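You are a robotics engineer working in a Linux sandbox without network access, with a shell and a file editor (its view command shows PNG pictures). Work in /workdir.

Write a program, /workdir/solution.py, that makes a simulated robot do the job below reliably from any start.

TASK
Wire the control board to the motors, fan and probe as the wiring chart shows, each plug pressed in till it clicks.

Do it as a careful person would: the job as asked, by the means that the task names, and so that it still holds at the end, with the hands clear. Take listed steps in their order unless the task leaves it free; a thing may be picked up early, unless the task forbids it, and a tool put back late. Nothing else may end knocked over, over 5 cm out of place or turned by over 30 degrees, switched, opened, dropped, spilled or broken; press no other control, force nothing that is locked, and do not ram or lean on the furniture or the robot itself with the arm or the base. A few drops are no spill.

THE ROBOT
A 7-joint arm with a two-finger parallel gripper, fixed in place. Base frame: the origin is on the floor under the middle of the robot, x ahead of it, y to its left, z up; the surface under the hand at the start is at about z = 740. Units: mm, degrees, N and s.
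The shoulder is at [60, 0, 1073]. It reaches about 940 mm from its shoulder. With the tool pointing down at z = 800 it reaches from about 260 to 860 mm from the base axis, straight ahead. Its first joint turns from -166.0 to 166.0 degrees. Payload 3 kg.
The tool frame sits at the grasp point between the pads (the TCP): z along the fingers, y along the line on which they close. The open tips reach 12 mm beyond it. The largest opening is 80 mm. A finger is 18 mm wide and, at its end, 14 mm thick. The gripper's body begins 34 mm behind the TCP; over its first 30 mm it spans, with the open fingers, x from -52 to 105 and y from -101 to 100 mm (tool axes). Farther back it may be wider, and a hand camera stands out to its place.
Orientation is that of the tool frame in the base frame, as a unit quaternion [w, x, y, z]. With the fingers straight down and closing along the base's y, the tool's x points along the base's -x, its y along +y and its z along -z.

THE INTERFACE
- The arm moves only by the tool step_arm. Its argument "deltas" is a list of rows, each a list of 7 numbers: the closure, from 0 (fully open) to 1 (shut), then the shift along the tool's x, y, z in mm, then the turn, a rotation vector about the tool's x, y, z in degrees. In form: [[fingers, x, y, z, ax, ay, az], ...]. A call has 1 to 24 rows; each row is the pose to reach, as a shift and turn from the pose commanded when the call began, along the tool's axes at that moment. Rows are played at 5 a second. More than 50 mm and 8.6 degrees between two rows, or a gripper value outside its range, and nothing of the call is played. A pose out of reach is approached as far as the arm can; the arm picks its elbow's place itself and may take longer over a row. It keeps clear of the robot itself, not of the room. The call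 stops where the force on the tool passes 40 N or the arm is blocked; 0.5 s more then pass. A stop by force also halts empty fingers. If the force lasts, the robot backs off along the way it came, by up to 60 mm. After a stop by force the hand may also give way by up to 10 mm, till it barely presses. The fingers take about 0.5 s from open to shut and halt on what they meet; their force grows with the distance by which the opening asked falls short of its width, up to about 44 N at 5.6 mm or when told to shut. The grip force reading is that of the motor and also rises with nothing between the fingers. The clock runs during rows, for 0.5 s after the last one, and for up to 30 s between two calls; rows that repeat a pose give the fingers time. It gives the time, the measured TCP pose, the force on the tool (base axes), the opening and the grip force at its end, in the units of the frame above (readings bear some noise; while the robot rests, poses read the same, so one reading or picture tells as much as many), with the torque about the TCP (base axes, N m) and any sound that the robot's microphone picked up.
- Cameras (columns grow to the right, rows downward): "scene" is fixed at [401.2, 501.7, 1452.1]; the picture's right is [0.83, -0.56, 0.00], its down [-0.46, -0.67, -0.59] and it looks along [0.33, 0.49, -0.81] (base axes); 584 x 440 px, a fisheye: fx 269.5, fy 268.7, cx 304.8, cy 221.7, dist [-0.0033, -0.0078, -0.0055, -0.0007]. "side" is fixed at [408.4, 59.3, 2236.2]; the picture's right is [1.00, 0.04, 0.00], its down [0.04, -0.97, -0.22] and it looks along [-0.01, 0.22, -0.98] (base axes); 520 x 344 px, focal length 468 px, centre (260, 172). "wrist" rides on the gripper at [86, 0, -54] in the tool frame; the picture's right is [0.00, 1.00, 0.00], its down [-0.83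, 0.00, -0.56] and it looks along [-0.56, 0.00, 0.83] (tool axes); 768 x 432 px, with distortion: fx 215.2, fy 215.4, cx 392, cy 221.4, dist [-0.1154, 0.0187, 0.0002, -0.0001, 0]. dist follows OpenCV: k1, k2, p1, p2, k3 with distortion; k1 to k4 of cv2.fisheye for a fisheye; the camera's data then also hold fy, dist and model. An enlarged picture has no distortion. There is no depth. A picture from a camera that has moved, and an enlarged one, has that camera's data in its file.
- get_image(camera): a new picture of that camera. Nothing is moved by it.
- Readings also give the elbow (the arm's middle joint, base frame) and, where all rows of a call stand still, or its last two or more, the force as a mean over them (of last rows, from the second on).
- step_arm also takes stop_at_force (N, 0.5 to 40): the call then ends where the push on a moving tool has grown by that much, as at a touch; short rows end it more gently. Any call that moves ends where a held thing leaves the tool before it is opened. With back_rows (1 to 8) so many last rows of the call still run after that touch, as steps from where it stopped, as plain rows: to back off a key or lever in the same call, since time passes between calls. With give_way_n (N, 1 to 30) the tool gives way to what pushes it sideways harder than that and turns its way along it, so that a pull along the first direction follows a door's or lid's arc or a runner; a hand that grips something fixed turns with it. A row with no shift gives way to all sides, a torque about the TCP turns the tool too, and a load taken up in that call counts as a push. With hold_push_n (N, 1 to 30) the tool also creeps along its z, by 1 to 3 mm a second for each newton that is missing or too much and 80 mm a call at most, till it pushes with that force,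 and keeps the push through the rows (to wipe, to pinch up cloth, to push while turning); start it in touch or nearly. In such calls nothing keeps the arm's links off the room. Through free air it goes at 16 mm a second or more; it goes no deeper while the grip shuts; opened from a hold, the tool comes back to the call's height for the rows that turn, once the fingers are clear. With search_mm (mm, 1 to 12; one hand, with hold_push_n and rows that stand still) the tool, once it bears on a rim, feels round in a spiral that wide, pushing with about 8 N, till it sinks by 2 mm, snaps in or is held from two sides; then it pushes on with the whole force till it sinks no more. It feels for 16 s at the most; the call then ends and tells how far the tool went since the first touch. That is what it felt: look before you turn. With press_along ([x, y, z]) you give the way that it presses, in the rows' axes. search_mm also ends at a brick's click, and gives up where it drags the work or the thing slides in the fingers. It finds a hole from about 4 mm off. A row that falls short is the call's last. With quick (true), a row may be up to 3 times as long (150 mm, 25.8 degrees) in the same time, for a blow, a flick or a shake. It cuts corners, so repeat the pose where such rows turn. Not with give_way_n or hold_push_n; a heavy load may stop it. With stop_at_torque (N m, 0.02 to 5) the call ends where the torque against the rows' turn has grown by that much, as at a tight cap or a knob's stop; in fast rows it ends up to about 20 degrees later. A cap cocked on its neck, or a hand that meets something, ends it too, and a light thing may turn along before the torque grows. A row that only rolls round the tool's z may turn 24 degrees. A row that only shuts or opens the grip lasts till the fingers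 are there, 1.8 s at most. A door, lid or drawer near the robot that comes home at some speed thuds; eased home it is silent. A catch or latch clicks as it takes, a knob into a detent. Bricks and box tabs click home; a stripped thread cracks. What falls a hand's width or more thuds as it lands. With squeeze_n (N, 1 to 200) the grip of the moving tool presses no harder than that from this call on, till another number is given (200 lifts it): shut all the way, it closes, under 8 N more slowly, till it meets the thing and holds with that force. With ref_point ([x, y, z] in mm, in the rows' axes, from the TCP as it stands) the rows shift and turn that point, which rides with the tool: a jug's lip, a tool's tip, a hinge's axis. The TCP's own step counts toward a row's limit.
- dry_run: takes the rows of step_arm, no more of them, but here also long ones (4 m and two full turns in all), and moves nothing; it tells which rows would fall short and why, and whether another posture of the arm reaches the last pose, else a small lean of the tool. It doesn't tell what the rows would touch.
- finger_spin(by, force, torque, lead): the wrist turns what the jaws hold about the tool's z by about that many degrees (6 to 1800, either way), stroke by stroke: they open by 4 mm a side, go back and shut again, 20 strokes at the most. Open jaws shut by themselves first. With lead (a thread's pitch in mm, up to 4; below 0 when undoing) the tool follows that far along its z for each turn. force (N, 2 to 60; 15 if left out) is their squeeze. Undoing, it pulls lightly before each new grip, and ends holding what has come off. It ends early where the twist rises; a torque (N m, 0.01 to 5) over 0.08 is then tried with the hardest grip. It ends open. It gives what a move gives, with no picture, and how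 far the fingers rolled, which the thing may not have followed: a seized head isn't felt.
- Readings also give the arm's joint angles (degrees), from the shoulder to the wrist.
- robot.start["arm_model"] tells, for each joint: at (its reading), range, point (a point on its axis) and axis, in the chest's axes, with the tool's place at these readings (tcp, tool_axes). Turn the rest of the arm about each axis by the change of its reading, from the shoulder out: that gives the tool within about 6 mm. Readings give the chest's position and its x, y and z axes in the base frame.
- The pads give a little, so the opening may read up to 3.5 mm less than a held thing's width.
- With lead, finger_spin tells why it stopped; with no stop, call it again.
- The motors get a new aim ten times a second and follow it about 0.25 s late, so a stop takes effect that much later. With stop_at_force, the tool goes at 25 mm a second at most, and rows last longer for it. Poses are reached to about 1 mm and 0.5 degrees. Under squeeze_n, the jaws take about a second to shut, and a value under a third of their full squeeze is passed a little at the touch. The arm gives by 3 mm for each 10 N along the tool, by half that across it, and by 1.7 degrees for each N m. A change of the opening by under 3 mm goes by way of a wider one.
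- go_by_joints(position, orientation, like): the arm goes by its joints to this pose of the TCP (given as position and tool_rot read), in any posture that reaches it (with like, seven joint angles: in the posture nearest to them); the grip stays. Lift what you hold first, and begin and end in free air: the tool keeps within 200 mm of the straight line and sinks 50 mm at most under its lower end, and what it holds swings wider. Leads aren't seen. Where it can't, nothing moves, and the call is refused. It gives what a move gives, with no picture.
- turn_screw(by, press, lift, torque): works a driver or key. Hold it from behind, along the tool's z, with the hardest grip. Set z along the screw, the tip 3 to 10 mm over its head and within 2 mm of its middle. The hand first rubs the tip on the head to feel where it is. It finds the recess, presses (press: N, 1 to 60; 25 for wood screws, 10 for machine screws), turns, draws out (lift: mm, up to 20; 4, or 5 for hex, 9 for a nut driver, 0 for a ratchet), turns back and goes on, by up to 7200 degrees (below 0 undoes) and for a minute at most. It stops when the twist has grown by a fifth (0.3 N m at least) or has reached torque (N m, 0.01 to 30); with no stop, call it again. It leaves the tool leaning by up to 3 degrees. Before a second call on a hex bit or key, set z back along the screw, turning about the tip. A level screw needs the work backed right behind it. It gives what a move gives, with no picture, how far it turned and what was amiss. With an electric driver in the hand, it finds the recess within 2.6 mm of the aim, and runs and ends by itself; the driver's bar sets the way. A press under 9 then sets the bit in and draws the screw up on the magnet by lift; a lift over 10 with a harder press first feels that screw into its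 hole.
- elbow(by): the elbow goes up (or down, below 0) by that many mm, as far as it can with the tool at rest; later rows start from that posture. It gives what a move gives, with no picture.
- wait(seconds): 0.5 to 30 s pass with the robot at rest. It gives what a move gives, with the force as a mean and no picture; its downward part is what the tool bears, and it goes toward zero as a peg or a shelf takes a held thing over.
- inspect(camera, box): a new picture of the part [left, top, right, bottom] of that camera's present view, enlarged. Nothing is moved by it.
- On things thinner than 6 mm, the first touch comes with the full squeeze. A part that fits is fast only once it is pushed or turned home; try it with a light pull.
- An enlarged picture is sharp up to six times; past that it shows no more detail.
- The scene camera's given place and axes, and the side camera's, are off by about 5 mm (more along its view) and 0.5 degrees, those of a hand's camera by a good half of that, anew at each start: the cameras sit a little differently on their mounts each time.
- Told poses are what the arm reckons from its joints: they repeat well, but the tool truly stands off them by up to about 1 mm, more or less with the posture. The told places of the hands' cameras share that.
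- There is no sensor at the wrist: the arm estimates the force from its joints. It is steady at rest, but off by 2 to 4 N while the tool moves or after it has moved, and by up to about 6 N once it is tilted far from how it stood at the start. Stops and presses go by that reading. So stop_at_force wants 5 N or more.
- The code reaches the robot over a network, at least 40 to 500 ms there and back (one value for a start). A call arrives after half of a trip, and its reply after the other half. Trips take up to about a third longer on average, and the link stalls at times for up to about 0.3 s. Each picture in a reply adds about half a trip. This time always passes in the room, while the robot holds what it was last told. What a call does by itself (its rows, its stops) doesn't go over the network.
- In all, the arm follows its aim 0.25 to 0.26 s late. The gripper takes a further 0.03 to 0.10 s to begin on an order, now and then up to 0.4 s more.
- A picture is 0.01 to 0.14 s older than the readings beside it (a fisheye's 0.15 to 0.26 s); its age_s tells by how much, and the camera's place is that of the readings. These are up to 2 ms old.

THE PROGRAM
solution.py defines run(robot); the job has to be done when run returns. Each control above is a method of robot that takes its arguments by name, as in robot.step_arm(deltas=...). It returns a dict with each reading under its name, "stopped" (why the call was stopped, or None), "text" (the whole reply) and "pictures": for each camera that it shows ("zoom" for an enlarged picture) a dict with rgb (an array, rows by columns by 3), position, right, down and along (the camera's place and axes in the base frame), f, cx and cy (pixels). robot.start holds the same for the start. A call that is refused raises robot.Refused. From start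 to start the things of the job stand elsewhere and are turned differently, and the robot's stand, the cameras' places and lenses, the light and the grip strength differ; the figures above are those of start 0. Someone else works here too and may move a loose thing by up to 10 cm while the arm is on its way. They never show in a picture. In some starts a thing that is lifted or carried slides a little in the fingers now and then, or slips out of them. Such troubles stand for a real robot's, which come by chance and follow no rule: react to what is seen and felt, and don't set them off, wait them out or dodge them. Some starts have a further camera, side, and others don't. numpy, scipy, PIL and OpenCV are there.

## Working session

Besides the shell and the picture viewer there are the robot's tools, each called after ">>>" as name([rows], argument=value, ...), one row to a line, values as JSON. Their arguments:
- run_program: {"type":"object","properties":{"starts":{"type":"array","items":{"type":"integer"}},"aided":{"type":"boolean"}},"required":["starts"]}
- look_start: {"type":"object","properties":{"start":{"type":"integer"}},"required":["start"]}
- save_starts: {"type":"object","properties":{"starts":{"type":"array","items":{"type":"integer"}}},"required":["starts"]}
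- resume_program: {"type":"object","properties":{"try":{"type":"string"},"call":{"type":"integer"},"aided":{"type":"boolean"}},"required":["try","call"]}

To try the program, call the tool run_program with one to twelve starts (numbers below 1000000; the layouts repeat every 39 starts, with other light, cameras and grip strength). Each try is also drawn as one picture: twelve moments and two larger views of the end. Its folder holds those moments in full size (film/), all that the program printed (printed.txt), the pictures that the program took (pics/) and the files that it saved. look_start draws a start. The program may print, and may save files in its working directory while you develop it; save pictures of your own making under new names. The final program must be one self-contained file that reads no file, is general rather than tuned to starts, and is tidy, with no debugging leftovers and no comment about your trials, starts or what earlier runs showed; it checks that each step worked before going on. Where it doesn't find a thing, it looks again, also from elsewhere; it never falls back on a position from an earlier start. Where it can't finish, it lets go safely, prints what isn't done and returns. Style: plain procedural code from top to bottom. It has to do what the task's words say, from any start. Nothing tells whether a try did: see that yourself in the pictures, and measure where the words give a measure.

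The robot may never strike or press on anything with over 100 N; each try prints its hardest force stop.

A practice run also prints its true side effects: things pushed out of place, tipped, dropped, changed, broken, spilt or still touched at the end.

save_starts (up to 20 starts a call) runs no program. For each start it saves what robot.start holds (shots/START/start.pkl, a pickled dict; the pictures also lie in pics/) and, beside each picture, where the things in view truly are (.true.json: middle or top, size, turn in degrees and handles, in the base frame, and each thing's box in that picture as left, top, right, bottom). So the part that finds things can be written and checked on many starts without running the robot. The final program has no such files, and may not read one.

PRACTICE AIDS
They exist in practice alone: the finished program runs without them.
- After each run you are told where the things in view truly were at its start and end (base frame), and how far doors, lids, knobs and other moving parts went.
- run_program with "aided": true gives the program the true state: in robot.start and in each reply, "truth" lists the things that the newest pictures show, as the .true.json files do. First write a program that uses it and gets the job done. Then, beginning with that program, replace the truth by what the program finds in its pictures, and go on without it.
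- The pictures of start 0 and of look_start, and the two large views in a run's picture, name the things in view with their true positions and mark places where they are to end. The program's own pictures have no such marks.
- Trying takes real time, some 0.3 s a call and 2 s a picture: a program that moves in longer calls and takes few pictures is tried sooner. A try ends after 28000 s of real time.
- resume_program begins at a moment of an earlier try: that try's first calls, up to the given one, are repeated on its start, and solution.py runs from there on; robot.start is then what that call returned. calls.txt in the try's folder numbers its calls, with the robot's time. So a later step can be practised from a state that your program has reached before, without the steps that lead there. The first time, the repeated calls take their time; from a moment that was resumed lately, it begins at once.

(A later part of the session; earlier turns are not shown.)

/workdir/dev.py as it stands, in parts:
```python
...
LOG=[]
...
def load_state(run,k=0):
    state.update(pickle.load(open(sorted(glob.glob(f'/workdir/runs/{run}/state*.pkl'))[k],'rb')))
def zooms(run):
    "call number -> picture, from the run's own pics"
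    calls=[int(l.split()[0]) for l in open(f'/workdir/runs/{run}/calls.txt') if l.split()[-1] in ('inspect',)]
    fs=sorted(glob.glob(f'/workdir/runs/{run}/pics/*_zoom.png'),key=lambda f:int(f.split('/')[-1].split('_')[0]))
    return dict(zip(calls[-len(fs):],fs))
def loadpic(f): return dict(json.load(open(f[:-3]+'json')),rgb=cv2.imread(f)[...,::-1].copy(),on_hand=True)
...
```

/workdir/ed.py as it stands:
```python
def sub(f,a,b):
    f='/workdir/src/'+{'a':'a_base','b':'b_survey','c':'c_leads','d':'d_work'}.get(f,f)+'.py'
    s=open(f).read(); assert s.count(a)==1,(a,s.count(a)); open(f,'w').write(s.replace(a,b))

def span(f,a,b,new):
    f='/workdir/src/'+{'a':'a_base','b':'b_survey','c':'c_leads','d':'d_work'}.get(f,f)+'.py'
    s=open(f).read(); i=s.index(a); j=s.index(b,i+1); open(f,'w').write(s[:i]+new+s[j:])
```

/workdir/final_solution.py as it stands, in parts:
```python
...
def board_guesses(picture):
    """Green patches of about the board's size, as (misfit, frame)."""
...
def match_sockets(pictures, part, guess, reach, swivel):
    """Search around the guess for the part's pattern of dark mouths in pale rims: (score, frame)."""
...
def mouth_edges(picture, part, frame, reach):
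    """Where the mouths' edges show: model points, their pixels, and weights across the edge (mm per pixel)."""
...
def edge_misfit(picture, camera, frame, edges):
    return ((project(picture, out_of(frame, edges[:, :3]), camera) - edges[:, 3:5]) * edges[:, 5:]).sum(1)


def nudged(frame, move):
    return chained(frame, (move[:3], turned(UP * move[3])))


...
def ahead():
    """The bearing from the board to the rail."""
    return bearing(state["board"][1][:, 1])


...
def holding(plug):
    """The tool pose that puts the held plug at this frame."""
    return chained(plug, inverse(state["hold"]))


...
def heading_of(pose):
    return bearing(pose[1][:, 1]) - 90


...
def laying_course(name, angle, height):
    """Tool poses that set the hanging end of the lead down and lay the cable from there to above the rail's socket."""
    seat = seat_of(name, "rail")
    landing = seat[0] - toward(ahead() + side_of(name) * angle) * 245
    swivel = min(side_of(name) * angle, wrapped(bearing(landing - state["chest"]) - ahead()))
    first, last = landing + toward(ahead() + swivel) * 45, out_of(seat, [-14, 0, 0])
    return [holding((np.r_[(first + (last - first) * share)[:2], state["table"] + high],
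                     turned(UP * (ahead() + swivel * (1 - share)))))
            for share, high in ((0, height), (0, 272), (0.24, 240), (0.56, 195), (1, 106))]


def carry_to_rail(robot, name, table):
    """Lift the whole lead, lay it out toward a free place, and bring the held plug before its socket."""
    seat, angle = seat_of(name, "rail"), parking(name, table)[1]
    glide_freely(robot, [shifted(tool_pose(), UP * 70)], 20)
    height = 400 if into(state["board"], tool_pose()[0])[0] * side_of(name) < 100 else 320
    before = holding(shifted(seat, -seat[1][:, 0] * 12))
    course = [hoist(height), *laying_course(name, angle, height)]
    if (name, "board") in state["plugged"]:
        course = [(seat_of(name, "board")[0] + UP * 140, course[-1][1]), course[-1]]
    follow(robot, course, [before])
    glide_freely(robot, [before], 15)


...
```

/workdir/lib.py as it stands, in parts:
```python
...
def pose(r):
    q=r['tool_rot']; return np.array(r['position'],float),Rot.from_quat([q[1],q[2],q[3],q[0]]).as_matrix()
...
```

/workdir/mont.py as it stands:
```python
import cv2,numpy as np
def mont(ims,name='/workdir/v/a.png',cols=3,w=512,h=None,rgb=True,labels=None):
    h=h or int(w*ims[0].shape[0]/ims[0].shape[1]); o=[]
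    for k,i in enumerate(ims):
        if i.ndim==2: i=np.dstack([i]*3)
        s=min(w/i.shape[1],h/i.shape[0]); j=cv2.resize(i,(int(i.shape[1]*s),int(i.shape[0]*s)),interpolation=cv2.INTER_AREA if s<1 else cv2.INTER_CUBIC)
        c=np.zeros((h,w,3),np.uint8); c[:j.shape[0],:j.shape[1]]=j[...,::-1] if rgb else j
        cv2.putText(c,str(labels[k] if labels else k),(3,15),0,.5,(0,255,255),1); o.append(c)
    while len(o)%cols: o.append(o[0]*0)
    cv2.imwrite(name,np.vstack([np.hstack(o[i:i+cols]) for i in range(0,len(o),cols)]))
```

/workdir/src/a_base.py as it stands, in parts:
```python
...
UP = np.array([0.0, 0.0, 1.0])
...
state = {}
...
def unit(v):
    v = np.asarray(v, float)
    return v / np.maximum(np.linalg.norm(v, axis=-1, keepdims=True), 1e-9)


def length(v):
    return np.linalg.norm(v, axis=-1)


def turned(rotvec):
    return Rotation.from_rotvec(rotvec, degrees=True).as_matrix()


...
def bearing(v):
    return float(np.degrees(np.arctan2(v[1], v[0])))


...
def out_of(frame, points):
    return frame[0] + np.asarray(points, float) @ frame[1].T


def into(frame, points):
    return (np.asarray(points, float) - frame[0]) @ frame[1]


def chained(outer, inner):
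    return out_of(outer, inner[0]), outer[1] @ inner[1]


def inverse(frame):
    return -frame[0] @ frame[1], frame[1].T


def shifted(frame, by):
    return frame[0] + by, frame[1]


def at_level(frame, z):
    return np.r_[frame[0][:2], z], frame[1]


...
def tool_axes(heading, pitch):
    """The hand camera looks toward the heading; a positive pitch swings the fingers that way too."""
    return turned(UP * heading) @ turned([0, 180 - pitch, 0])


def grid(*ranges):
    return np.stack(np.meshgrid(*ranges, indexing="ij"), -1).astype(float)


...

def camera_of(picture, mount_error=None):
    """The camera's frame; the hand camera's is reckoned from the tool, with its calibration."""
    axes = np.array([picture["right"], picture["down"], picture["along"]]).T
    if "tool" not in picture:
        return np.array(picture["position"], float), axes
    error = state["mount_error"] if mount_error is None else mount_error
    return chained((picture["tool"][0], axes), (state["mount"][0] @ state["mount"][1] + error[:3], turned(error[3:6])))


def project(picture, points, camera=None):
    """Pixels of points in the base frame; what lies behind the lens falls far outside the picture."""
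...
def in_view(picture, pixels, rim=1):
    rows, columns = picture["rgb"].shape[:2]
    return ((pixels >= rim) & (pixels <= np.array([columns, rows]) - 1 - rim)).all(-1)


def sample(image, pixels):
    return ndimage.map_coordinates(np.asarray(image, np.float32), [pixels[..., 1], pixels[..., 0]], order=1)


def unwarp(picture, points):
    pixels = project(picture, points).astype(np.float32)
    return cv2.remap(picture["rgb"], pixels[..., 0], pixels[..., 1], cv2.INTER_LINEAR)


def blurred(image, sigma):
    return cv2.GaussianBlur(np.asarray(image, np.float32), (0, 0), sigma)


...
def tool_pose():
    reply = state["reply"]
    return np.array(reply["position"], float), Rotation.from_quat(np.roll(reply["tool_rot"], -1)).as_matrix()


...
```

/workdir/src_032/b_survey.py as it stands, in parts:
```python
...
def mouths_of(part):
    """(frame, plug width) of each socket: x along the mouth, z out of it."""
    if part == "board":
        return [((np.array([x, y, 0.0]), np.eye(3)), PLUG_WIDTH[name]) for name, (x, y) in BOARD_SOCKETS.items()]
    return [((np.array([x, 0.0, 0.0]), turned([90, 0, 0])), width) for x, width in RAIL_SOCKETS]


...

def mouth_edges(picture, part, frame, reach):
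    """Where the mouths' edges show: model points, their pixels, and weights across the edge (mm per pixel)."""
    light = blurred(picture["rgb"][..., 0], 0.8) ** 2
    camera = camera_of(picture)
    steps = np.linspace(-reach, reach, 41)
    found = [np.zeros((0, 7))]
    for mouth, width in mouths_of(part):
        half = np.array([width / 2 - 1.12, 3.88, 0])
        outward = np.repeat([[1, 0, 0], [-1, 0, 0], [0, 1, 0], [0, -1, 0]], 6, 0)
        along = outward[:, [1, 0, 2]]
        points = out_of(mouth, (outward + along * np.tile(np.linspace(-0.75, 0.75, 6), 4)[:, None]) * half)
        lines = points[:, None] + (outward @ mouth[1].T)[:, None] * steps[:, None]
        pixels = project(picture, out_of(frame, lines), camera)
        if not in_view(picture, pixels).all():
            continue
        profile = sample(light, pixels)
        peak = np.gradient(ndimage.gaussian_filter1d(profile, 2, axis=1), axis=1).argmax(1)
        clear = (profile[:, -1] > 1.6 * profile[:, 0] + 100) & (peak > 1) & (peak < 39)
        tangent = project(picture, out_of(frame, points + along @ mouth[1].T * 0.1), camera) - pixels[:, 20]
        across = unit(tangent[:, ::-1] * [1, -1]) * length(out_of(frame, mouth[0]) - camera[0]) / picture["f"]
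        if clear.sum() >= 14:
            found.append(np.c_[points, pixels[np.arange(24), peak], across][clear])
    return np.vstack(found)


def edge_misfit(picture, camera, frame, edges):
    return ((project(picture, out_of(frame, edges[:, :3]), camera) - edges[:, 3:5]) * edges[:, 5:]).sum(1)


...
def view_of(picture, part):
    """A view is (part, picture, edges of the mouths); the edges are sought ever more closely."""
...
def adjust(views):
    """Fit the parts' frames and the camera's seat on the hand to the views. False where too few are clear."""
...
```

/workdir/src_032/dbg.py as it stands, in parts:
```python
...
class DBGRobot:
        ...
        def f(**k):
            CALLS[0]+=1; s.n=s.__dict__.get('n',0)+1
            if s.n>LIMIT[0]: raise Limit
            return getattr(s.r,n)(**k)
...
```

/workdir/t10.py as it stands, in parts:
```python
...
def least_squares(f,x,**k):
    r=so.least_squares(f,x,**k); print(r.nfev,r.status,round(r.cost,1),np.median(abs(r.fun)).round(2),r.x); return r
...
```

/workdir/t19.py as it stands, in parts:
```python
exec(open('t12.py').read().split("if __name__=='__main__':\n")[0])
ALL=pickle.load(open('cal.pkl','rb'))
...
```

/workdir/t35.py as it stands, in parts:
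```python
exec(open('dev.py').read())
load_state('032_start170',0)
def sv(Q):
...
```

```bash
cd /workdir && python - <<'E'
from ed import *
span('d','''    return [holding((np.r_[(first + (last - first) * share)''','def carry_to_rail','''    course = [holding((np.r_[(first + (last - first) * share)[:2], state["table"] + high],
                       turned(UP * (ahead() + swivel * (1 - share)))))
              for share, high in ((0, height), (0, 272), (0.24, 240), (0.56, 195), (1, 106))]
    return [(pose[0], tool_axes(heading_of(pose), -20)) for pose in course[:-1]] + course[-1:]


''')
E
python t36.py 39
```

```text
14 432 1073 0.11/9 0.15/24 0.12/45 0.10/14 0.18/16 0.18/20 0.14/13 0.17/27 0.16/26 0.4
5 433 1073 0.12/12 0.15/20 0.15/38 0.10/13 0.16/20 0.12/27 0.18/10 0.21/19 0.21/19 0.5
7 457 1072 0.15/10 0.18/25 0.17/22 0.12/8 0.17/16 0.16/20 0.19/9 0.17/13 0.23/17 0.5
20 483 1073 0.15/6 0.18/14 0.16/18 0.19/12 0.19/19 0.25/14 0.15/6 0.17/14 0.17/23 0.5
38 486 1073 0.15/5 0.18/14 0.16/18 0.19/12 0.19/19 0.25/14 0.15/6 0.17/14 0.18/25 0.5
24 491 1073 0.17/6 0.18/12 0.18/15 0.17/9 0.20/14 0.26/10 0.18/8 0.16/10 0.23/17 0.5
37 493 1073 0.16/6 0.18/12 0.17/15 0.18/9 0.20/17 0.25/14 0.16/6 0.18/12 0.19/21 0.5
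31 494 1072 0.18/7 0.19/9 0.22/19 0.17/10 0.20/12 0.24/10 0.21/8 0.18/11 0.26/15 0.6
12 496 1073 0.17/6 0.19/12 0.19/14 0.18/8 0.20/15 0.26/10 0.19/7 0.16/9 0.23/18 0.5
6 502 1072 0.17/5 0.19/11 0.18/14 0.19/7 0.20/16 0.25/13 0.18/6 0.20/9 0.21/18 0.5
34 503 1073 0.17/6 0.19/11 0.19/14 0.20/10 0.20/16 0.25/15 0.18/7 0.20/8 0.22/15 0.5
11 506 1072 0.18/5 0.20/11 0.19/13 0.19/10 0.20/16 0.27/12 0.18/6 0.15/9 0.23/20 0.6
21 542 1073 0.23/5 0.19/9 0.26/13 0.21/6 0.21/14 0.24/17 0.23/7 0.21/9 0.24/10 0.5
16 546 1073 0.22/5 0.19/8 0.25/8 0.22/6 0.21/16 0.26/16 0.23/6 0.19/9 0.25/13 0.5
23 549 1073 0.23/5 0.19/9 0.26/14 0.22/6 0.20/13 0.26/15 0.25/6 0.21/9 0.26/14 0.4
28 550 1072 0.24/6 0.20/9 0.26/11 0.23/7 0.19/12 0.24/17 0.26/6 0.22/10 0.22/15 0.5
19 554 1073 0.23/5 0.19/8 0.25/7 0.22/6 0.21/16 0.26/17 0.23/6 0.20/9 0.25/10 0.4
2 558 1073 0.24/5 0.20/8 0.25/7 0.23/6 0.22/13 0.26/19 0.24/6 0.20/9 0.26/8 0.4
26 569 1073 0.26/5 0.22/8 0.24/10 0.24/5 0.21/12 0.23/18 0.28/6 0.23/9 0.23/17 0.5
17 589 1072 0.27/5 0.23/8 0.25/6 0.27/5 0.22/11 0.26/20 0.27/6 0.23/8 0.24/9 0.5
30 593 1073 0.29/5 0.24/8 0.22/18 0.27/5 0.21/9 0.22/20 0.31/7 0.24/10 0.26/14 0.5
9 598 1073 0.29/5 0.24/8 0.23/16 0.27/5 0.22/10 0.23/20 0.30/6 0.25/9 0.23/17 0.5
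1 598 1073 0.28/6 0.24/8 0.26/12 0.27/5 0.22/11 0.23/21 0.29/5 0.25/8 0.22/16 0.5
25 599 1073 0.28/5 0.24/8 0.27/10 0.28/5 0.24/11 0.24/23 0.28/6 0.24/8 0.24/10 0.5
18 600 1073 0.30/5 0.24/8 0.22/17 0.28/5 0.22/9 0.21/21 0.32/7 0.25/10 0.26/14 0.5
33 601 1072 0.30/5 0.25/8 0.22/18 0.28/5 0.22/9 0.24/15 0.32/7 0.26/9 0.26/14 0.6
35 607 1073 0.30/6 0.25/8 0.21/19 0.28/5 0.23/10 0.24/17 0.32/6 0.25/10 0.26/14 0.5
0 643 1073 0.33/5 0.27/8 0.26/14 0.32/5 0.24/9 0.20/22 0.34/5 0.27/9 0.27/14 0.5
29 644 1073 0.32/5 0.27/7 0.25/13 0.33/5 0.24/10 0.25/21 0.33/5 0.27/8 0.25/14 0.5
```

```bash
cd /workdir && cat > t37.py <<'E'
exec(open('dev.py').read())
r='032_start169'
Z=zooms(r); print(list(Z))
P=[loadpic(Z[k]) for k in list(Z)[:6]]
mont([p['rgb'] for p in P],cols=3,w=600)
E
python t37.py; ls runs/032_start169 runs/032_start169/pics | head -40
```

```text
[2, 4, 6, 9, 11, 13, 15, 17, 21, 23, 25, 28, 30, 32, 34, 36]
runs/032_start169:
calls.txt
dbg.txt
film
film.png
pics
printed.txt
s017_trouble.jpg
s018_trouble.jpg
s036_trouble.jpg
s037_trouble.jpg
solution.py

runs/032_start169/pics:
000_scene.json
000_scene.png
000_side.json
000_side.png
000_wrist.json
000_wrist.png
002_zoom.json
002_zoom.png
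005_zoom.json
005_zoom.png
007_zoom.json
007_zoom.png
011_zoom.json
011_zoom.png
014_zoom.json
014_zoom.png
017_zoom.json
017_zoom.png
019_zoom.json
019_zoom.png
022_zoom.json
022_zoom.png
023_scene.json
023_scene.png
024_wrist.json
024_wrist.png
```

View /workdir/v/a.png

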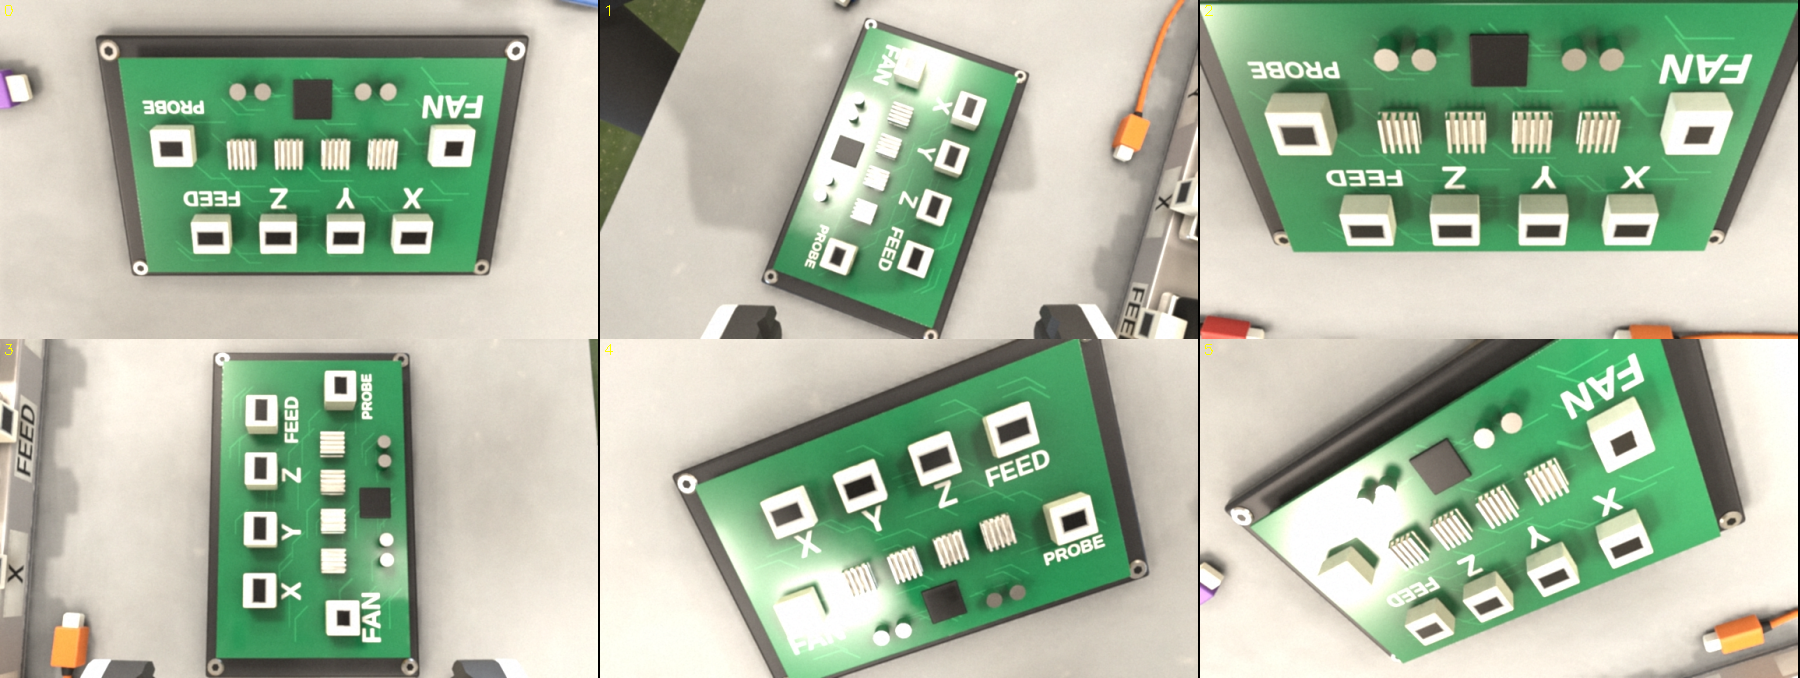

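```bash
cd /workdir && cat > t37.py <<'E'
exec(open('dev.py').read())
def setup(r):
    load_state('032_start170',0)
    Z=zooms(r); w=loadpic(f'runs/{r}/pics/000_wrist.png')
    st=pickle.load(open(f'shots/{int(r.split("start")[1])%39}/start.pkl','rb')); state['reply']=st
    state['mount']=chained(inverse(tool_pose()),camera_of(w)); state['mount_error']=np.zeros(6)
    P=[loadpic(Z[k]) for k in Z][:9]
    for p in P: p['tool']=chained(camera_of(p),inverse(state['mount']))
    return P
if __name__=='__main__':
  P=setup('032_start169'); print(state['mount'][0])
  guess=(np.array([432.2,328.5,768.]),turned(UP*-45))
  for depth in range(-16,17,4):
    state['mount_error'][2]=depth; s,f=match_sockets([P[0]],'board',guess,(40,40),16); print(depth,round(s,3),f[0],bearing(f[1][:,1]))
  state['mount_error'][2]=-4; state['board']=match_sockets([P[0]],'board',guess,(40,40),16)[1]
  ims=[]
  for p in P[:6]:
    s,frame=match_sockets([p],'board',state['board'],(24,24),2); o=[]
    for reach in (3,2,1,.5):
        edges=mouth_edges(p,'board',frame,reach)
        fit = least_squares(lambda x: np.r_[edge_misfit(p, camera_of(p), nudged(frame, x), edges), x * 0.02], np.zeros(4), loss="soft_l1", f_scale=0.15)
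        frame=nudged(frame,fit.x); o.append((len(edges),round(float(np.median(np.abs(fit.fun))),2)))
    print(round(s,2),o,into(state['board'],frame[0]))
    im=unwarp(p,out_of(frame,grid(np.arange(-25,-5,.05),np.arange(-8,8,.05),[0])[:,:,0])).swapaxes(0,1).copy()
    print(im[160,50:100:4,0])
    cv2.rectangle(im,(int(200-6.38*20),int(160-3.88*20)),(int(200+6.38*20),int(160+3.88*20)),(255,0,255),1); ims.append(im)
  mont(ims,cols=3,w=400)
E
python t37.py
```

```text
[ -17.31 -123.89  -54.51]
-16 0.132 [431.49 330.62 768.  ] 45.000000000000014
-12 0.137 [429.37 334.16 768.  ] 45.000000000000014
-8 0.192 [430.79 332.74 768.  ] 45.000000000000014
-4 0.346 [430.08 333.45 768.  ] 45.000000000000014
0 0.243 [430.79 334.16 768.  ] 45.000000000000014
4 0.132 [430.08 334.86 768.  ] 45.000000000000014
8 0.093 [433.61 332.74 768.  ] 45.000000000000014
12 0.067 [430.08 337.69 768.  ] 45.000000000000014
16 0.067 [436.44 332.74 768.  ] 45.000000000000014
0.35 [(109, 0.67), (123, 0.64), (105, 0.33), (0, 0.0)] [-0.27  0.06  1.8 ]
[160 209 247 255 255 255 255 255 255 255 245 229 191]
0.24 [(89, 0.56), (94, 0.47), (70, 0.36), (0, 0.0)] [-1.22  1.39  1.71]
[182 220 255 255 255 255 255 255 255 252 227 196 165]
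0.39 [(80, 0.58), (124, 0.39), (91, 0.28), (0, 0.0)] [-0.37 -0.43  1.4 ]
[119 177 229 255 254 252 253 255 255 255 251 239 215]
0.28 [(113, 0.56), (113, 0.54), (50, 0.19), (0, 0.0)] [2.86 0.89 2.85]
[254 255 255 251 239 216 181 142 102  76  58  54  54]
0.33 [(81, 0.59), (113, 0.69), (88, 0.51), (0, 0.0)] [ 2.35  2.25 -1.81]
[255 255 255 253 238 209 172 123  79  48  38  36  38]
0.24 [(85, 0.44), (88, 0.46), (17, 0.05), (23, 0.09)] [ 13.9   24.62 -28.12]
[75 76 76 74 75 76 76 75 74 74 74 75 74]
```

View /workdir/v/a.png

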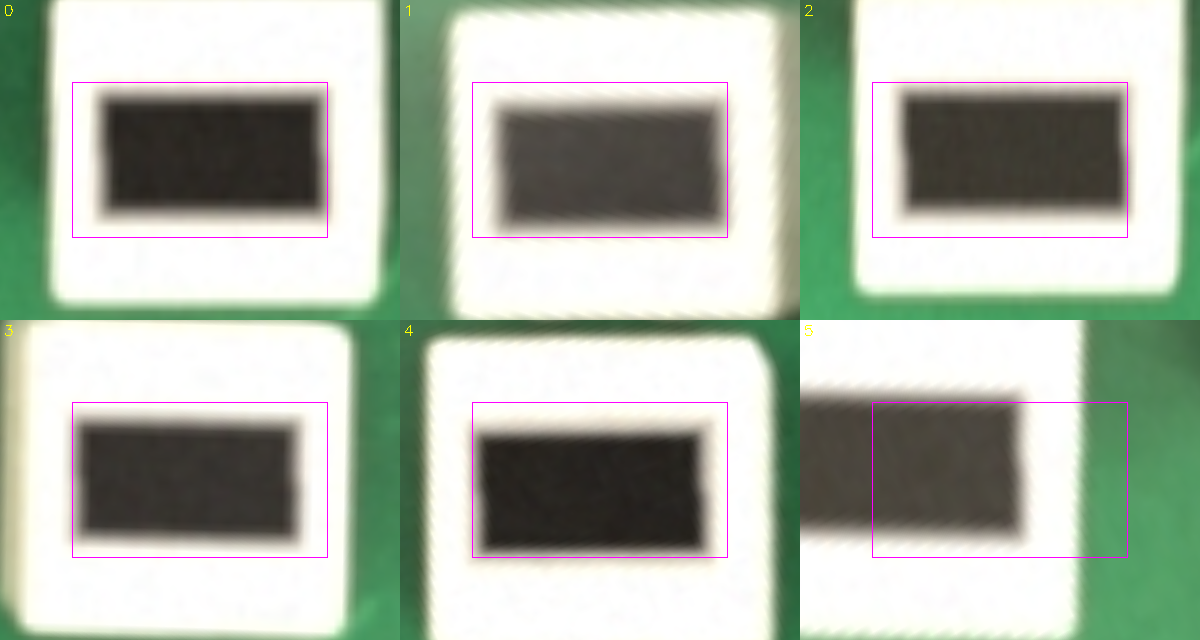

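```bash
cd /workdir && cp src/b_survey.py /tmp/b_old.py && python - <<'E'
from ed import *
span('b','def mouth_edges(','def edge_misfit(','''def mouth_edges(picture, part, frame, reach):
    """Where the mouths' edges show: model points, their pixels, and weights across the edge (mm per pixel).
    A bright rim makes a mouth look smaller, so a first pass takes its size."""
    light = blurred(picture["rgb"][..., 0], 0.8) ** 2
    camera = camera_of(picture)
    outward = np.repeat([[1, 0, 0], [-1, 0, 0], [0, 1, 0], [0, -1, 0]], 6, 0)
    along = outward[:, [1, 0, 2]]
    found = [np.zeros((0, 7))]
    for mouth, width in mouths_of(part):
        half = np.array([width / 2 - 1.4, 3.6, 0])
        for steps in np.outer([reach + 0.8, reach], np.linspace(-1, 1, 41)):
            points = out_of(mouth, (outward + along * np.tile(np.linspace(-0.75, 0.75, 6), 4)[:, None]) * half)
            pixels = project(picture, out_of(frame, points[:, None] + (outward @ mouth[1].T)[:, None] * steps[:, None]), camera)
            profile = sample(light, pixels)
            peak = np.gradient(ndimage.gaussian_filter1d(profile, 2, axis=1), axis=1).argmax(1)
            half[:2] += np.clip(np.median(steps[peak].reshape(2, 2, 6).mean(1), 1), -1, 0.6)
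        clear = (profile[:, -1] > 1.6 * profile[:, 0] + 100) & (peak > 1) & (peak < 39)
        tangent = project(picture, out_of(frame, points + along @ mouth[1].T * 0.1), camera) - pixels[:, 20]
        across = unit(tangent[:, ::-1] * [1, -1]) * length(out_of(frame, mouth[0]) - camera[0]) / picture["f"]
        if clear.sum() >= 14 and in_view(picture, pixels).all():
            found.append(np.c_[points, pixels[np.arange(24), peak], across][clear])
    return np.vstack(found)


''')
E
cat > t38.py <<'E'
exec(open('dev.py').read())
if len(sys.argv)>2: exec(open('/tmp/b_old.py').read())
import re
for r in sorted(sum([glob.glob(f'runs/{p}*') for p in sys.argv[1].split(',')],[])):
    r=r[5:]
    if not glob.glob(f'runs/{r}/state*.pkl'): continue
    load_state(r,0); old={k:state[k] for k in ('board','rail','mount_error')}; Z=zooms(r)
    txt=open(f'runs/{r}/dbg.txt').read(); last=int(re.search(r'\[(\d+) \S+ frames',txt).group(1))
    P=[loadpic(Z[k]) for k in Z if k<=last]
    if len(P)!=7: print(r,len(P)); continue
    for p in P: p['tool']=chained(camera_of(p),inverse(state['mount']))
    state['mount_error']=np.r_[0,0,round(old['mount_error'][2]/4)*4,0,0,0.]; LOG.clear()
    state['board']=match_sockets([P[0]],'board',at_level(old['board'],768),(40,40),2)[1]
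    V=[view_of(p,'board') for p in P[:5]]; adjust(V)
    state['rail']=shifted(state['rail'],np.array([1,1,0]))
    ok=adjust(V+[view_of(p,'rail') for p in P[5:]])
    print(r,ok,LOG[-1][1],LOG[-1][2],into(old['board'],state['board'][0]),into(old['rail'],state['rail'][0]),into(state['board'],state['rail'][0]),round(state['board'][0][2],1),flush=True)
E
(python t38.py 032 > /tmp/o1 &  python t38.py 025 >/tmp/o2; wait); cat /tmp/o1 /tmp/o2; grep -h "adjust" runs/032*/dbg.txt | awk 'NR%2==0' | cut -c1-80
```

```text
032_start156 True [144, 120, 144, 144, 120, 96, 95] 0.109 [-0.6   1.28  0.43] [-0.54  1.67  0.21] [  0.21 120.53   7.31] 768.1
032_start157 True [144, 134, 144, 144, 144, 96, 95] 0.11 [ 0.73 -1.12  0.39] [ 0.22 -0.39  0.29] [ -0.22 120.76   7.65] 768.6
032_start158 True [144, 137, 144, 144, 138, 96, 96] 0.118 [ 1.14 -0.48 -0.01] [ 1.23 -0.   -0.07] [  0.36 120.57   7.53] 768.5
032_start161 True [144, 120, 144, 144, 120, 96, 96] 0.121 [-0.95  0.25  0.25] [-1.05  0.16  0.52] [  0.24 120.25   7.97] 768.8
032_start162 True [144, 118, 144, 144, 144, 95, 93] 0.111 [ 0.03 -1.42 -0.21] [-0.05 -0.98 -0.13] [  0.13 120.57   7.67] 768.5
032_start165 True [144, 120, 144, 144, 144, 96, 96] 0.114 [-1.52 -0.49  0.5 ] [-0.67 -0.54  0.58] [  0.59 120.77   7.24] 769.1
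032_start167 True [144, 120, 144, 144, 139, 96, 96] 0.18 [ 1.4  -0.6   0.25] [ 1.5  -0.55 -0.06] [  0.23 120.33   7.9 ] 768.7
032_start170 True [144, 120, 144, 144, 120, 95, 96] 0.084 [-0.03  0.88  0.09] [ 0.65  1.33 -0.13] [  0.05 120.65   7.44] 769.0
032_start172 True [144, 144, 144, 144, 120, 88, 95] 0.143 [-0.07  1.24  0.47] [-0.29  1.27 -0.05] [  0.24 120.16   7.38] 768.6
032_start175 True [144, 144, 144, 144, 139, 78, 69] 0.205 [ 0.2  -1.48  0.3 ] [ 0.3  -0.63 -0.14] [  0.05 121.13   7.01] 768.3
032_start193 True [144, 144, 144, 144, 120, 96, 95] 0.098 [-0.77  0.64  0.52] [-0.43  1.09  0.03] [ -0.25 120.43   7.31] 769.0
025_start138 True [144, 120, 144, 144, 120, 96, 96] 0.109 [-0.4  -1.04 -0.57] [-0.35 -0.08 -0.59] [ -0.09 121.11   7.44] 768.3
025_start139 True [144, 120, 144, 144, 144, 96, 95] 0.114 [1.27 0.02 1.16] [1.75 0.2  0.78] [  0.28 120.08   7.76] 768.8
025_start140 True [144, 120, 144, 144, 120, 96, 96] 0.102 [1.12 0.11 0.51] [1.22 0.47 0.23] [  0.33 120.43   7.31] 768.6
025_start141 True [144, 135, 144, 144, 140, 92, 93] 0.162 [1.12 0.94 0.55] [0.98 0.53 0.26] [ -0.01 120.36   7.71] 768.6
025_start142 True [144, 120, 144, 144, 120, 96, 96] 0.09 [-0.38  0.79  0.09] [-0.18  1.21  0.06] [  0.17 120.69   7.53] 768.4
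025_start144 True [144, 134, 144, 144, 120, 96, 86] 0.157 [-1.41 -0.28 -0.51] [-1.67  1.11 -0.86] [  0.01 120.8    7.62] 768.9
025_start145 True [144, 135, 144, 144, 144, 96, 96] 0.096 [0.57 0.96 0.72] [0.58 1.03 0.65] [  0.4  120.55   7.64] 768.8
025_start147 True [144, 120, 144, 144, 144, 95, 95] 0.091 [-0.77  0.77  0.02] [-0.91  1.2   0.1 ] [  0.02 120.56   7.55] 768.7
025_start148 True [144, 120, 144, 144, 120, 96, 95] 0.114 [0.63 0.4  0.09] [ 0.81  0.31 -0.26] [  0.12 120.66   7.49] 768.5
025_start149 True [144, 120, 144, 144, 144, 95, 95] 0.178 [-0.83 -0.69 -0.65] [-0.8  -0.85  0.16] [ -0.35 120.41   8.21] 768.4
025_start150 True [144, 144, 144, 144, 144, 96, 96] 0.114 [ 0.7   0.82 -0.  ] [0.95 1.14 0.19] [  0.3  120.49   7.65] 768.3
025_start151 True [144, 140, 144, 144, 137, 96, 96] 0.099 [0.67 1.41 0.47] [0.41 1.77 0.47] [  0.15 120.59   8.12] 768.7
[14 23.1] adjust [144, 118, 144, 141, 120, 95, 95] 0.2 [-1.7 -0.1 -1.6  0.4 -0.1
[14 27.6] adjust [135, 94, 144, 115, 120, 93, 94] 0.22 [ 2.  -1.2 -3.3 -0.1 -0. 
[15 30.0] adjust [141, 114, 144, 144, 120, 95, 96] 0.18 [ 0.9  0.6 -0.5  0.2  0.
[17 29.5] adjust [144, 120, 144, 144, 120, 96, 96] 0.16 [-0.4  3.  -1.4  0.2 -0.
[15 26.7] adjust [144, 105, 144, 144, 120, 82, 90] 0.21 [ 3.1  0.  -5.6  0.  -0.
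[15 28.0] adjust [144, 113, 144, 144, 120, 53, 57] 0.16 [ 0.7  0.1  0.2 -0.3  0.
[15 23.2] adjust [144, 120, 132, 144, 120, 96, 96] 0.2 [-2.1  2.  -0.9  0.2  0.4
[15 27.8] adjust [144, 92, 144, 142, 120, 86, 89] 0.22 [-2.   0.4 -2.6 -0.2  0.3
[16 29.6] adjust [144, 138, 144, 138, 120, 94, 94] 0.18 [-3.  -3.4 -2.6 -0.4 -0.
[15 23.6] adjust [144, 114, 144, 144, 120, 79, 59] 0.23 [-0.   1.4 -2.9  0.2  0.
[15 28.6] adjust [144, 115, 144, 143, 120, 58, 55] 0.26 [-4.   1.1 -4.4 -0.3  0.
```

```bash
cd /workdir && python t38.py 032 old; grep -h "frames" runs/032*/dbg.txt | cut -c1-100; cat runs/032_start156/pics/002_zoom.json
```

```text
032_start156 True [144, 106, 144, 138, 120, 86, 91] 0.197 [-0.57  1.24  0.47] [-0.54  1.33  0.47] [  0.2  120.23   7.53] 768.1
032_start157 True [137, 94, 144, 84, 120, 93, 95] 0.213 [ 0.8  -1.13  0.65] [ 0.3  -0.74  0.63] [ -0.15 120.42   7.74] 768.9
032_start158 True [139, 113, 144, 144, 120, 95, 96] 0.171 [ 1.13 -0.51  0.01] [ 1.22 -0.19  0.01] [  0.5  120.41   7.59] 768.5
032_start161 True [144, 120, 144, 144, 120, 96, 95] 0.138 [-0.93  0.23  0.18] [-1.04  0.1   0.51] [  0.29 120.2    8.03] 768.8
032_start162 True [144, 103, 144, 144, 120, 84, 90] 0.223 [ 0.07 -1.39 -0.24] [-0.04 -1.19  0.07] [  0.02 120.31   7.89] 768.5
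032_start165 True [144, 113, 144, 144, 120, 94, 88] 0.186 [-1.49 -0.52  0.51] [-0.67 -0.55  0.61] [  0.42 120.8    7.26] 769.2
032_start167 True [144, 120, 131, 144, 120, 95, 96] 0.211 [ 1.4  -0.71  0.44] [ 1.5  -0.69 -0.03] [  0.17 120.29   7.73] 768.9
032_start170 True [144, 92, 144, 143, 120, 86, 88] 0.218 [-0.03  0.89  0.04] [0.62 1.02 0.06] [  0.03 120.33   7.67] 768.9
032_start172 True [144, 140, 144, 138, 120, 89, 90] 0.178 [-0.02  1.21  0.53] [-0.17  0.98 -0.01] [  0.27 119.89   7.37] 768.7
032_start175 True [144, 115, 144, 144, 120, 73, 73] 0.254 [ 0.15 -1.45  0.36] [ 0.51 -1.17  0.42] [  0.3  120.56   7.51] 768.4
032_start193 True [144, 115, 144, 143, 120, 95, 92] 0.177 [-0.79  0.68  0.56] [-0.43  0.88  0.22] [ -0.23 120.17   7.47] 769.1
[14 23.1] frames [538.5 438.5 767.6] 45.01 [  0.5 120.1   7.5] 0.02
[14 27.6] frames [467.5 439.  768.2] 44.96 [  0.3 120.    7.8] -0.02
[15 30.0] frames [396.5 439.4 768.5] 45.25 [  0.7 120.1   7.6] -0.16
[17 29.5] frames [491.2 -69.6 768.6] 0.11 [  0.5 120.3   7.7] -0.06
[15 26.7] frames [361.4 404.  768.8] 45.05 [  0.4 120.1   7.6] 0.03
[15 28.0] frames [503.3 403.4 768.6] 44.83 [ -0.7 120.8   7.2] 0.15
[15 23.2] frames [360.5 403.5 768.5] 45.0 [ -0.1 120.3   8.2] -0.03
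[15 27.8] frames [397.  297.9 768.9] 44.96 [ -0.6 120.2   7.7] 0.01
[16 29.6] frames [396.9 438.5 768.2] 44.91 [  0.3 120.1   7.9] -0.04
[15 23.6] frames [397.2 438.9 768. ] 44.89 [ -0.2 120.3   7.5] -0.0
[15 28.6] frames [361.2 403.7 768.5] 44.81 [ -0.8 120.    7.8] 0.13
{"position": [470.3, 374.2, 986.3], "right": [-0.7071, 0.7071, 0.0006], "down": [0.636, 0.6357, 0.4376], "along": [0.3091, 0.3098, -0.8992], "f": 697.0, "cx": 383.9, "cy": 329.7, "age_s": 0.039}
```

>>> save_starts(starts=[169,200,201,202,203,204,205,206,207,208,209,210,211,212,213,214,215,216,217,218])

```text
shots/169: start.pkl, pics/000_scene.true.json, pics/000_wrist.true.json, pics/000_side.true.json
shots/200: start.pkl, pics/000_scene.true.json, pics/000_wrist.true.json, pics/000_side.true.json
shots/201: start.pkl, pics/000_scene.true.json, pics/000_wrist.true.json, pics/000_side.true.json
shots/202: start.pkl, pics/000_scene.true.json, pics/000_wrist.true.json, pics/000_side.true.json
shots/203: start.pkl, pics/000_scene.true.json, pics/000_wrist.true.json, pics/000_side.true.json
shots/204: start.pkl, pics/000_scene.true.json, pics/000_wrist.true.json, pics/000_side.true.json
shots/205: start.pkl, pics/000_scene.true.json, pics/000_wrist.true.json, pics/000_side.true.json
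shots/206: start.pkl, pics/000_scene.true.json, pics/000_wrist.true.json, pics/000_side.true.json
shots/207: start.pkl, pics/000_scene.true.json, pics/000_wrist.true.json, pics/000_side.true.json
shots/208: start.pkl, pics/000_scene.true.json, pics/000_wrist.true.json, pics/000_side.true.json
shots/209: start.pkl, pics/000_scene.true.json, pics/000_wrist.true.json, pics/000_side.true.json
shots/210: start.pkl, pics/000_scene.true.json, pics/000_wrist.true.json, pics/000_side.true.json
shots/211: start.pkl, pics/000_scene.true.json, pics/000_wrist.true.json, pics/000_side.true.json
shots/212: start.pkl, pics/000_scene.true.json, pics/000_wrist.true.json, pics/000_side.true.json
shots/213: start.pkl, pics/000_scene.true.json, pics/000_wrist.true.json, pics/000_side.true.json
shots/214: start.pkl, pics/000_scene.true.json, pics/000_wrist.true.json, pics/000_side.true.json
shots/215: start.pkl, pics/000_scene.true.json, pics/000_wrist.true.json, pics/000_side.true.json
shots/216: start.pkl, pics/000_scene.true.json, pics/000_wrist.true.json, pics/000_side.true.json
shots/217: start.pkl, pics/000_scene.true.json, pics/000_wrist.true.json, pics/000_side.true.json
shots/218: start.pkl, pics/000_scene.true.json, pics/000_wrist.true.json, pics/000_side.true.json
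```

>>> save_starts(starts=[219,220,221,222,223,224,225,226,227,228,229,230,231,232,233,234,235,236,237,238])

```text
shots/219: start.pkl, pics/000_scene.true.json, pics/000_wrist.true.json, pics/000_side.true.json
shots/220: start.pkl, pics/000_scene.true.json, pics/000_wrist.true.json, pics/000_side.true.json
shots/221: start.pkl, pics/000_scene.true.json, pics/000_wrist.true.json, pics/000_side.true.json
shots/222: start.pkl, pics/000_scene.true.json, pics/000_wrist.true.json, pics/000_side.true.json
shots/223: start.pkl, pics/000_scene.true.json, pics/000_wrist.true.json, pics/000_side.true.json
shots/224: start.pkl, pics/000_scene.true.json, pics/000_wrist.true.json, pics/000_side.true.json
shots/225: start.pkl, pics/000_scene.true.json, pics/000_wrist.true.json, pics/000_side.true.json
shots/226: start.pkl, pics/000_scene.true.json, pics/000_wrist.true.json, pics/000_side.true.json
shots/227: start.pkl, pics/000_scene.true.json, pics/000_wrist.true.json, pics/000_side.true.json
shots/228: start.pkl, pics/000_scene.true.json, pics/000_wrist.true.json, pics/000_side.true.json
shots/229: start.pkl, pics/000_scene.true.json, pics/000_wrist.true.json, pics/000_side.true.json
shots/230: start.pkl, pics/000_scene.true.json, pics/000_wrist.true.json, pics/000_side.true.json
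shots/231: start.pkl, pics/000_scene.true.json, pics/000_wrist.true.json, pics/000_side.true.json
shots/232: start.pkl, pics/000_scene.true.json, pics/000_wrist.true.json, pics/000_side.true.json
shots/233: start.pkl, pics/000_scene.true.json, pics/000_wrist.true.json, pics/000_side.true.json
shots/234: start.pkl, pics/000_scene.true.json, pics/000_wrist.true.json, pics/000_side.true.json
shots/235: start.pkl, pics/000_scene.true.json, pics/000_wrist.true.json, pics/000_side.true.json
shots/236: start.pkl, pics/000_scene.true.json, pics/000_wrist.true.json, pics/000_side.true.json
shots/237: start.pkl, pics/000_scene.true.json, pics/000_wrist.true.json, pics/000_side.true.json
shots/238: start.pkl, pics/000_scene.true.json, pics/000_wrist.true.json, pics/000_side.true.json
```

>>> save_starts(starts=[239,240,241,242,243,244,245,246,247,248,249,250,251,252,253,254,255,256,257,258])

```text
shots/239: start.pkl, pics/000_scene.true.json, pics/000_wrist.true.json, pics/000_side.true.json
shots/240: start.pkl, pics/000_scene.true.json, pics/000_wrist.true.json, pics/000_side.true.json
shots/241: start.pkl, pics/000_scene.true.json, pics/000_wrist.true.json, pics/000_side.true.json
shots/242: start.pkl, pics/000_scene.true.json, pics/000_wrist.true.json, pics/000_side.true.json
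shots/243: start.pkl, pics/000_scene.true.json, pics/000_wrist.true.json, pics/000_side.true.json
shots/244: start.pkl, pics/000_scene.true.json, pics/000_wrist.true.json, pics/000_side.true.json
shots/245: start.pkl, pics/000_scene.true.json, pics/000_wrist.true.json, pics/000_side.true.json
shots/246: start.pkl, pics/000_scene.true.json, pics/000_wrist.true.json, pics/000_side.true.json
shots/247: start.pkl, pics/000_scene.true.json, pics/000_wrist.true.json, pics/000_side.true.json
shots/248: start.pkl, pics/000_scene.true.json, pics/000_wrist.true.json, pics/000_side.true.json
shots/249: start.pkl, pics/000_scene.true.json, pics/000_wrist.true.json, pics/000_side.true.json
shots/250: start.pkl, pics/000_scene.true.json, pics/000_wrist.true.json, pics/000_side.true.json
shots/251: start.pkl, pics/000_scene.true.json, pics/000_wrist.true.json, pics/000_side.true.json
shots/252: start.pkl, pics/000_scene.true.json, pics/000_wrist.true.json, pics/000_side.true.json
shots/253: start.pkl, pics/000_scene.true.json, pics/000_wrist.true.json, pics/000_side.true.json
shots/254: start.pkl, pics/000_scene.true.json, pics/000_wrist.true.json, pics/000_side.true.json
shots/255: start.pkl, pics/000_scene.true.json, pics/000_wrist.true.json, pics/000_side.true.json
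shots/256: start.pkl, pics/000_scene.true.json, pics/000_wrist.true.json, pics/000_side.true.json
shots/257: start.pkl, pics/000_scene.true.json, pics/000_wrist.true.json, pics/000_side.true.json
shots/258: start.pkl, pics/000_scene.true.json, pics/000_wrist.true.json, pics/000_side.true.json
```

>>> save_starts(starts=[259,260,261,262,263,264,265,266,267,268,269,270,271,272,273,274,275,276,277,278])

```text
shots/259: start.pkl, pics/000_scene.true.json, pics/000_wrist.true.json, pics/000_side.true.json
shots/260: start.pkl, pics/000_scene.true.json, pics/000_wrist.true.json, pics/000_side.true.json
shots/261: start.pkl, pics/000_scene.true.json, pics/000_wrist.true.json, pics/000_side.true.json
shots/262: start.pkl, pics/000_scene.true.json, pics/000_wrist.true.json, pics/000_side.true.json
shots/263: start.pkl, pics/000_scene.true.json, pics/000_wrist.true.json, pics/000_side.true.json
shots/264: start.pkl, pics/000_scene.true.json, pics/000_wrist.true.json, pics/000_side.true.json
shots/265: start.pkl, pics/000_scene.true.json, pics/000_wrist.true.json, pics/000_side.true.json
shots/266: start.pkl, pics/000_scene.true.json, pics/000_wrist.true.json, pics/000_side.true.json
shots/267: start.pkl, pics/000_scene.true.json, pics/000_wrist.true.json, pics/000_side.true.json
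shots/268: start.pkl, pics/000_scene.true.json, pics/000_wrist.true.json, pics/000_side.true.json
shots/269: start.pkl, pics/000_scene.true.json, pics/000_wrist.true.json, pics/000_side.true.json
shots/270: start.pkl, pics/000_scene.true.json, pics/000_wrist.true.json, pics/000_side.true.json
shots/271: start.pkl, pics/000_scene.true.json, pics/000_wrist.true.json, pics/000_side.true.json
shots/272: start.pkl, pics/000_scene.true.json, pics/000_wrist.true.json, pics/000_side.true.json
shots/273: start.pkl, pics/000_scene.true.json, pics/000_wrist.true.json, pics/000_side.true.json
shots/274: start.pkl, pics/000_scene.true.json, pics/000_wrist.true.json, pics/000_side.true.json
shots/275: start.pkl, pics/000_scene.true.json, pics/000_wrist.true.json, pics/000_side.true.json
shots/276: start.pkl, pics/000_scene.true.json, pics/000_wrist.true.json, pics/000_side.true.json
shots/277: start.pkl, pics/000_scene.true.json, pics/000_wrist.true.json, pics/000_side.true.json
shots/278: start.pkl, pics/000_scene.true.json, pics/000_wrist.true.json, pics/000_side.true.json
```

>>> save_starts(starts=[279,280,281,282,283,284,285,286,287,288,289,290,291,292,293,294,295,296,297,298])

```text
shots/279: start.pkl, pics/000_scene.true.json, pics/000_wrist.true.json, pics/000_side.true.json
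shots/280: start.pkl, pics/000_scene.true.json, pics/000_wrist.true.json, pics/000_side.true.json
shots/281: start.pkl, pics/000_scene.true.json, pics/000_wrist.true.json, pics/000_side.true.json
shots/282: start.pkl, pics/000_scene.true.json, pics/000_wrist.true.json, pics/000_side.true.json
shots/283: start.pkl, pics/000_scene.true.json, pics/000_wrist.true.json, pics/000_side.true.json
shots/284: start.pkl, pics/000_scene.true.json, pics/000_wrist.true.json, pics/000_side.true.json
shots/285: start.pkl, pics/000_scene.true.json, pics/000_wrist.true.json, pics/000_side.true.json
shots/286: start.pkl, pics/000_scene.true.json, pics/000_wrist.true.json, pics/000_side.true.json
shots/287: start.pkl, pics/000_scene.true.json, pics/000_wrist.true.json, pics/000_side.true.json
shots/288: start.pkl, pics/000_scene.true.json, pics/000_wrist.true.json, pics/000_side.true.json
shots/289: start.pkl, pics/000_scene.true.json, pics/000_wrist.true.json, pics/000_side.true.json
shots/290: start.pkl, pics/000_scene.true.json, pics/000_wrist.true.json, pics/000_side.true.json
shots/291: start.pkl, pics/000_scene.true.json, pics/000_wrist.true.json, pics/000_side.true.json
shots/292: start.pkl, pics/000_scene.true.json, pics/000_wrist.true.json, pics/000_side.true.json
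shots/293: start.pkl, pics/000_scene.true.json, pics/000_wrist.true.json, pics/000_side.true.json
shots/294: start.pkl, pics/000_scene.true.json, pics/000_wrist.true.json, pics/000_side.true.json
shots/295: start.pkl, pics/000_scene.true.json, pics/000_wrist.true.json, pics/000_side.true.json
shots/296: start.pkl, pics/000_scene.true.json, pics/000_wrist.true.json, pics/000_side.true.json
shots/297: start.pkl, pics/000_scene.true.json, pics/000_wrist.true.json, pics/000_side.true.json
shots/298: start.pkl, pics/000_scene.true.json, pics/000_wrist.true.json, pics/000_side.true.json
```

```bash
cd /workdir && cat > t39.py <<'E'
exec(open('dev.py').read())
B=pickle.load(open('boards.pkl','rb')); R=[]
for s in [169]+list(range(200,299)):
    st=pickle.load(open(f'shots/{s}/start.pkl','rb')); p=st['pictures']['wrist']; b=B[s%39][:2]
    pts=out_of(b,grid(np.arange(-400,400,8),np.arange(-150,100,8),[-28]).reshape(-1,3)); px=project(p,pts)
    ok=in_view(p,px,5)&(px[:,1]<230); px=px[ok].astype(int)
    g=[x for q in st['pictures'].values() for x in board_guesses(q)]; g.sort(key=lambda x:x[0])
    err=length(g[0][1][0]-b[0]) if g else 999
    if err>25: print('guess',s,err,[round(length(x[1][0]-b[0])) for x in g])
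    if len(px)<50: continue
    c=np.median(p['rgb'][px[:,1],px[:,0]],0); f=p['rgb'][...,1].astype(np.float32); n=np.median(np.abs(f-blurred(f,1.5))[px[:,1],px[:,0]])
    gr=lambda im:np.percentile(np.hypot(*np.gradient(im))[240:],99.5)
    R.append((s,c.mean(),c[0]/c[2],2*c[1]/(c[0]+c[2]),n/c.mean()*100,gr(f)/gr(blurred(f,1.5))))
R=np.array(R); pick=[]
for k,n in enumerate(['bright','r/b','g','noise','sharp'],1):
    o=np.argsort(R[:,k]); print(n,'169:',R[0,k].round(2),'low',[(int(R[i,0]),round(float(R[i,k]),2)) for i in o[:4]],'high',[(int(R[i,0]),round(float(R[i,k]),2)) for i in o[-4:]]); pick+=[int(R[i,0]) for i in (o[0],o[1],o[-2],o[-1])]
mont([pickle.load(open(f'shots/{s}/start.pkl','rb'))['pictures']['wrist']['rgb'] for s in pick],cols=4,w=400,labels=[str(s) for s in pick])
E
python t39.py
```

```text
guess 221 30.100730541417352 [30, 32]
guess 287 25.310596535799025 [25, 29]
guess 288 999 []
bright 169: 228.0 low [(242, 102.0), (281, 102.0), (246, 106.0), (283, 106.67)] high [(284, 174.67), (276, 184.67), (211, 207.0), (169, 228.0)]
r/b 169: 1.09 low [(244, 0.96), (296, 0.97), (222, 0.98), (252, 0.98)] high [(274, 1.23), (203, 1.24), (256, 1.26), (233, 1.41)]
g 169: 1.01 low [(221, 0.99), (296, 0.99), (200, 0.99), (267, 0.99)] high [(275, 1.03), (283, 1.03), (201, 1.03), (279, 1.04)]
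noise 169: 0.71 low [(296, 0.34), (222, 0.35), (245, 0.43), (269, 0.44)] high [(246, 1.46), (256, 1.47), (283, 1.67), (279, 1.68)]
sharp 169: 1.7 low [(278, 1.49), (255, 1.5), (213, 1.54), (245, 1.55)] high [(297, 2.3), (246, 2.34), (211, 2.38), (271, 2.7)]
```

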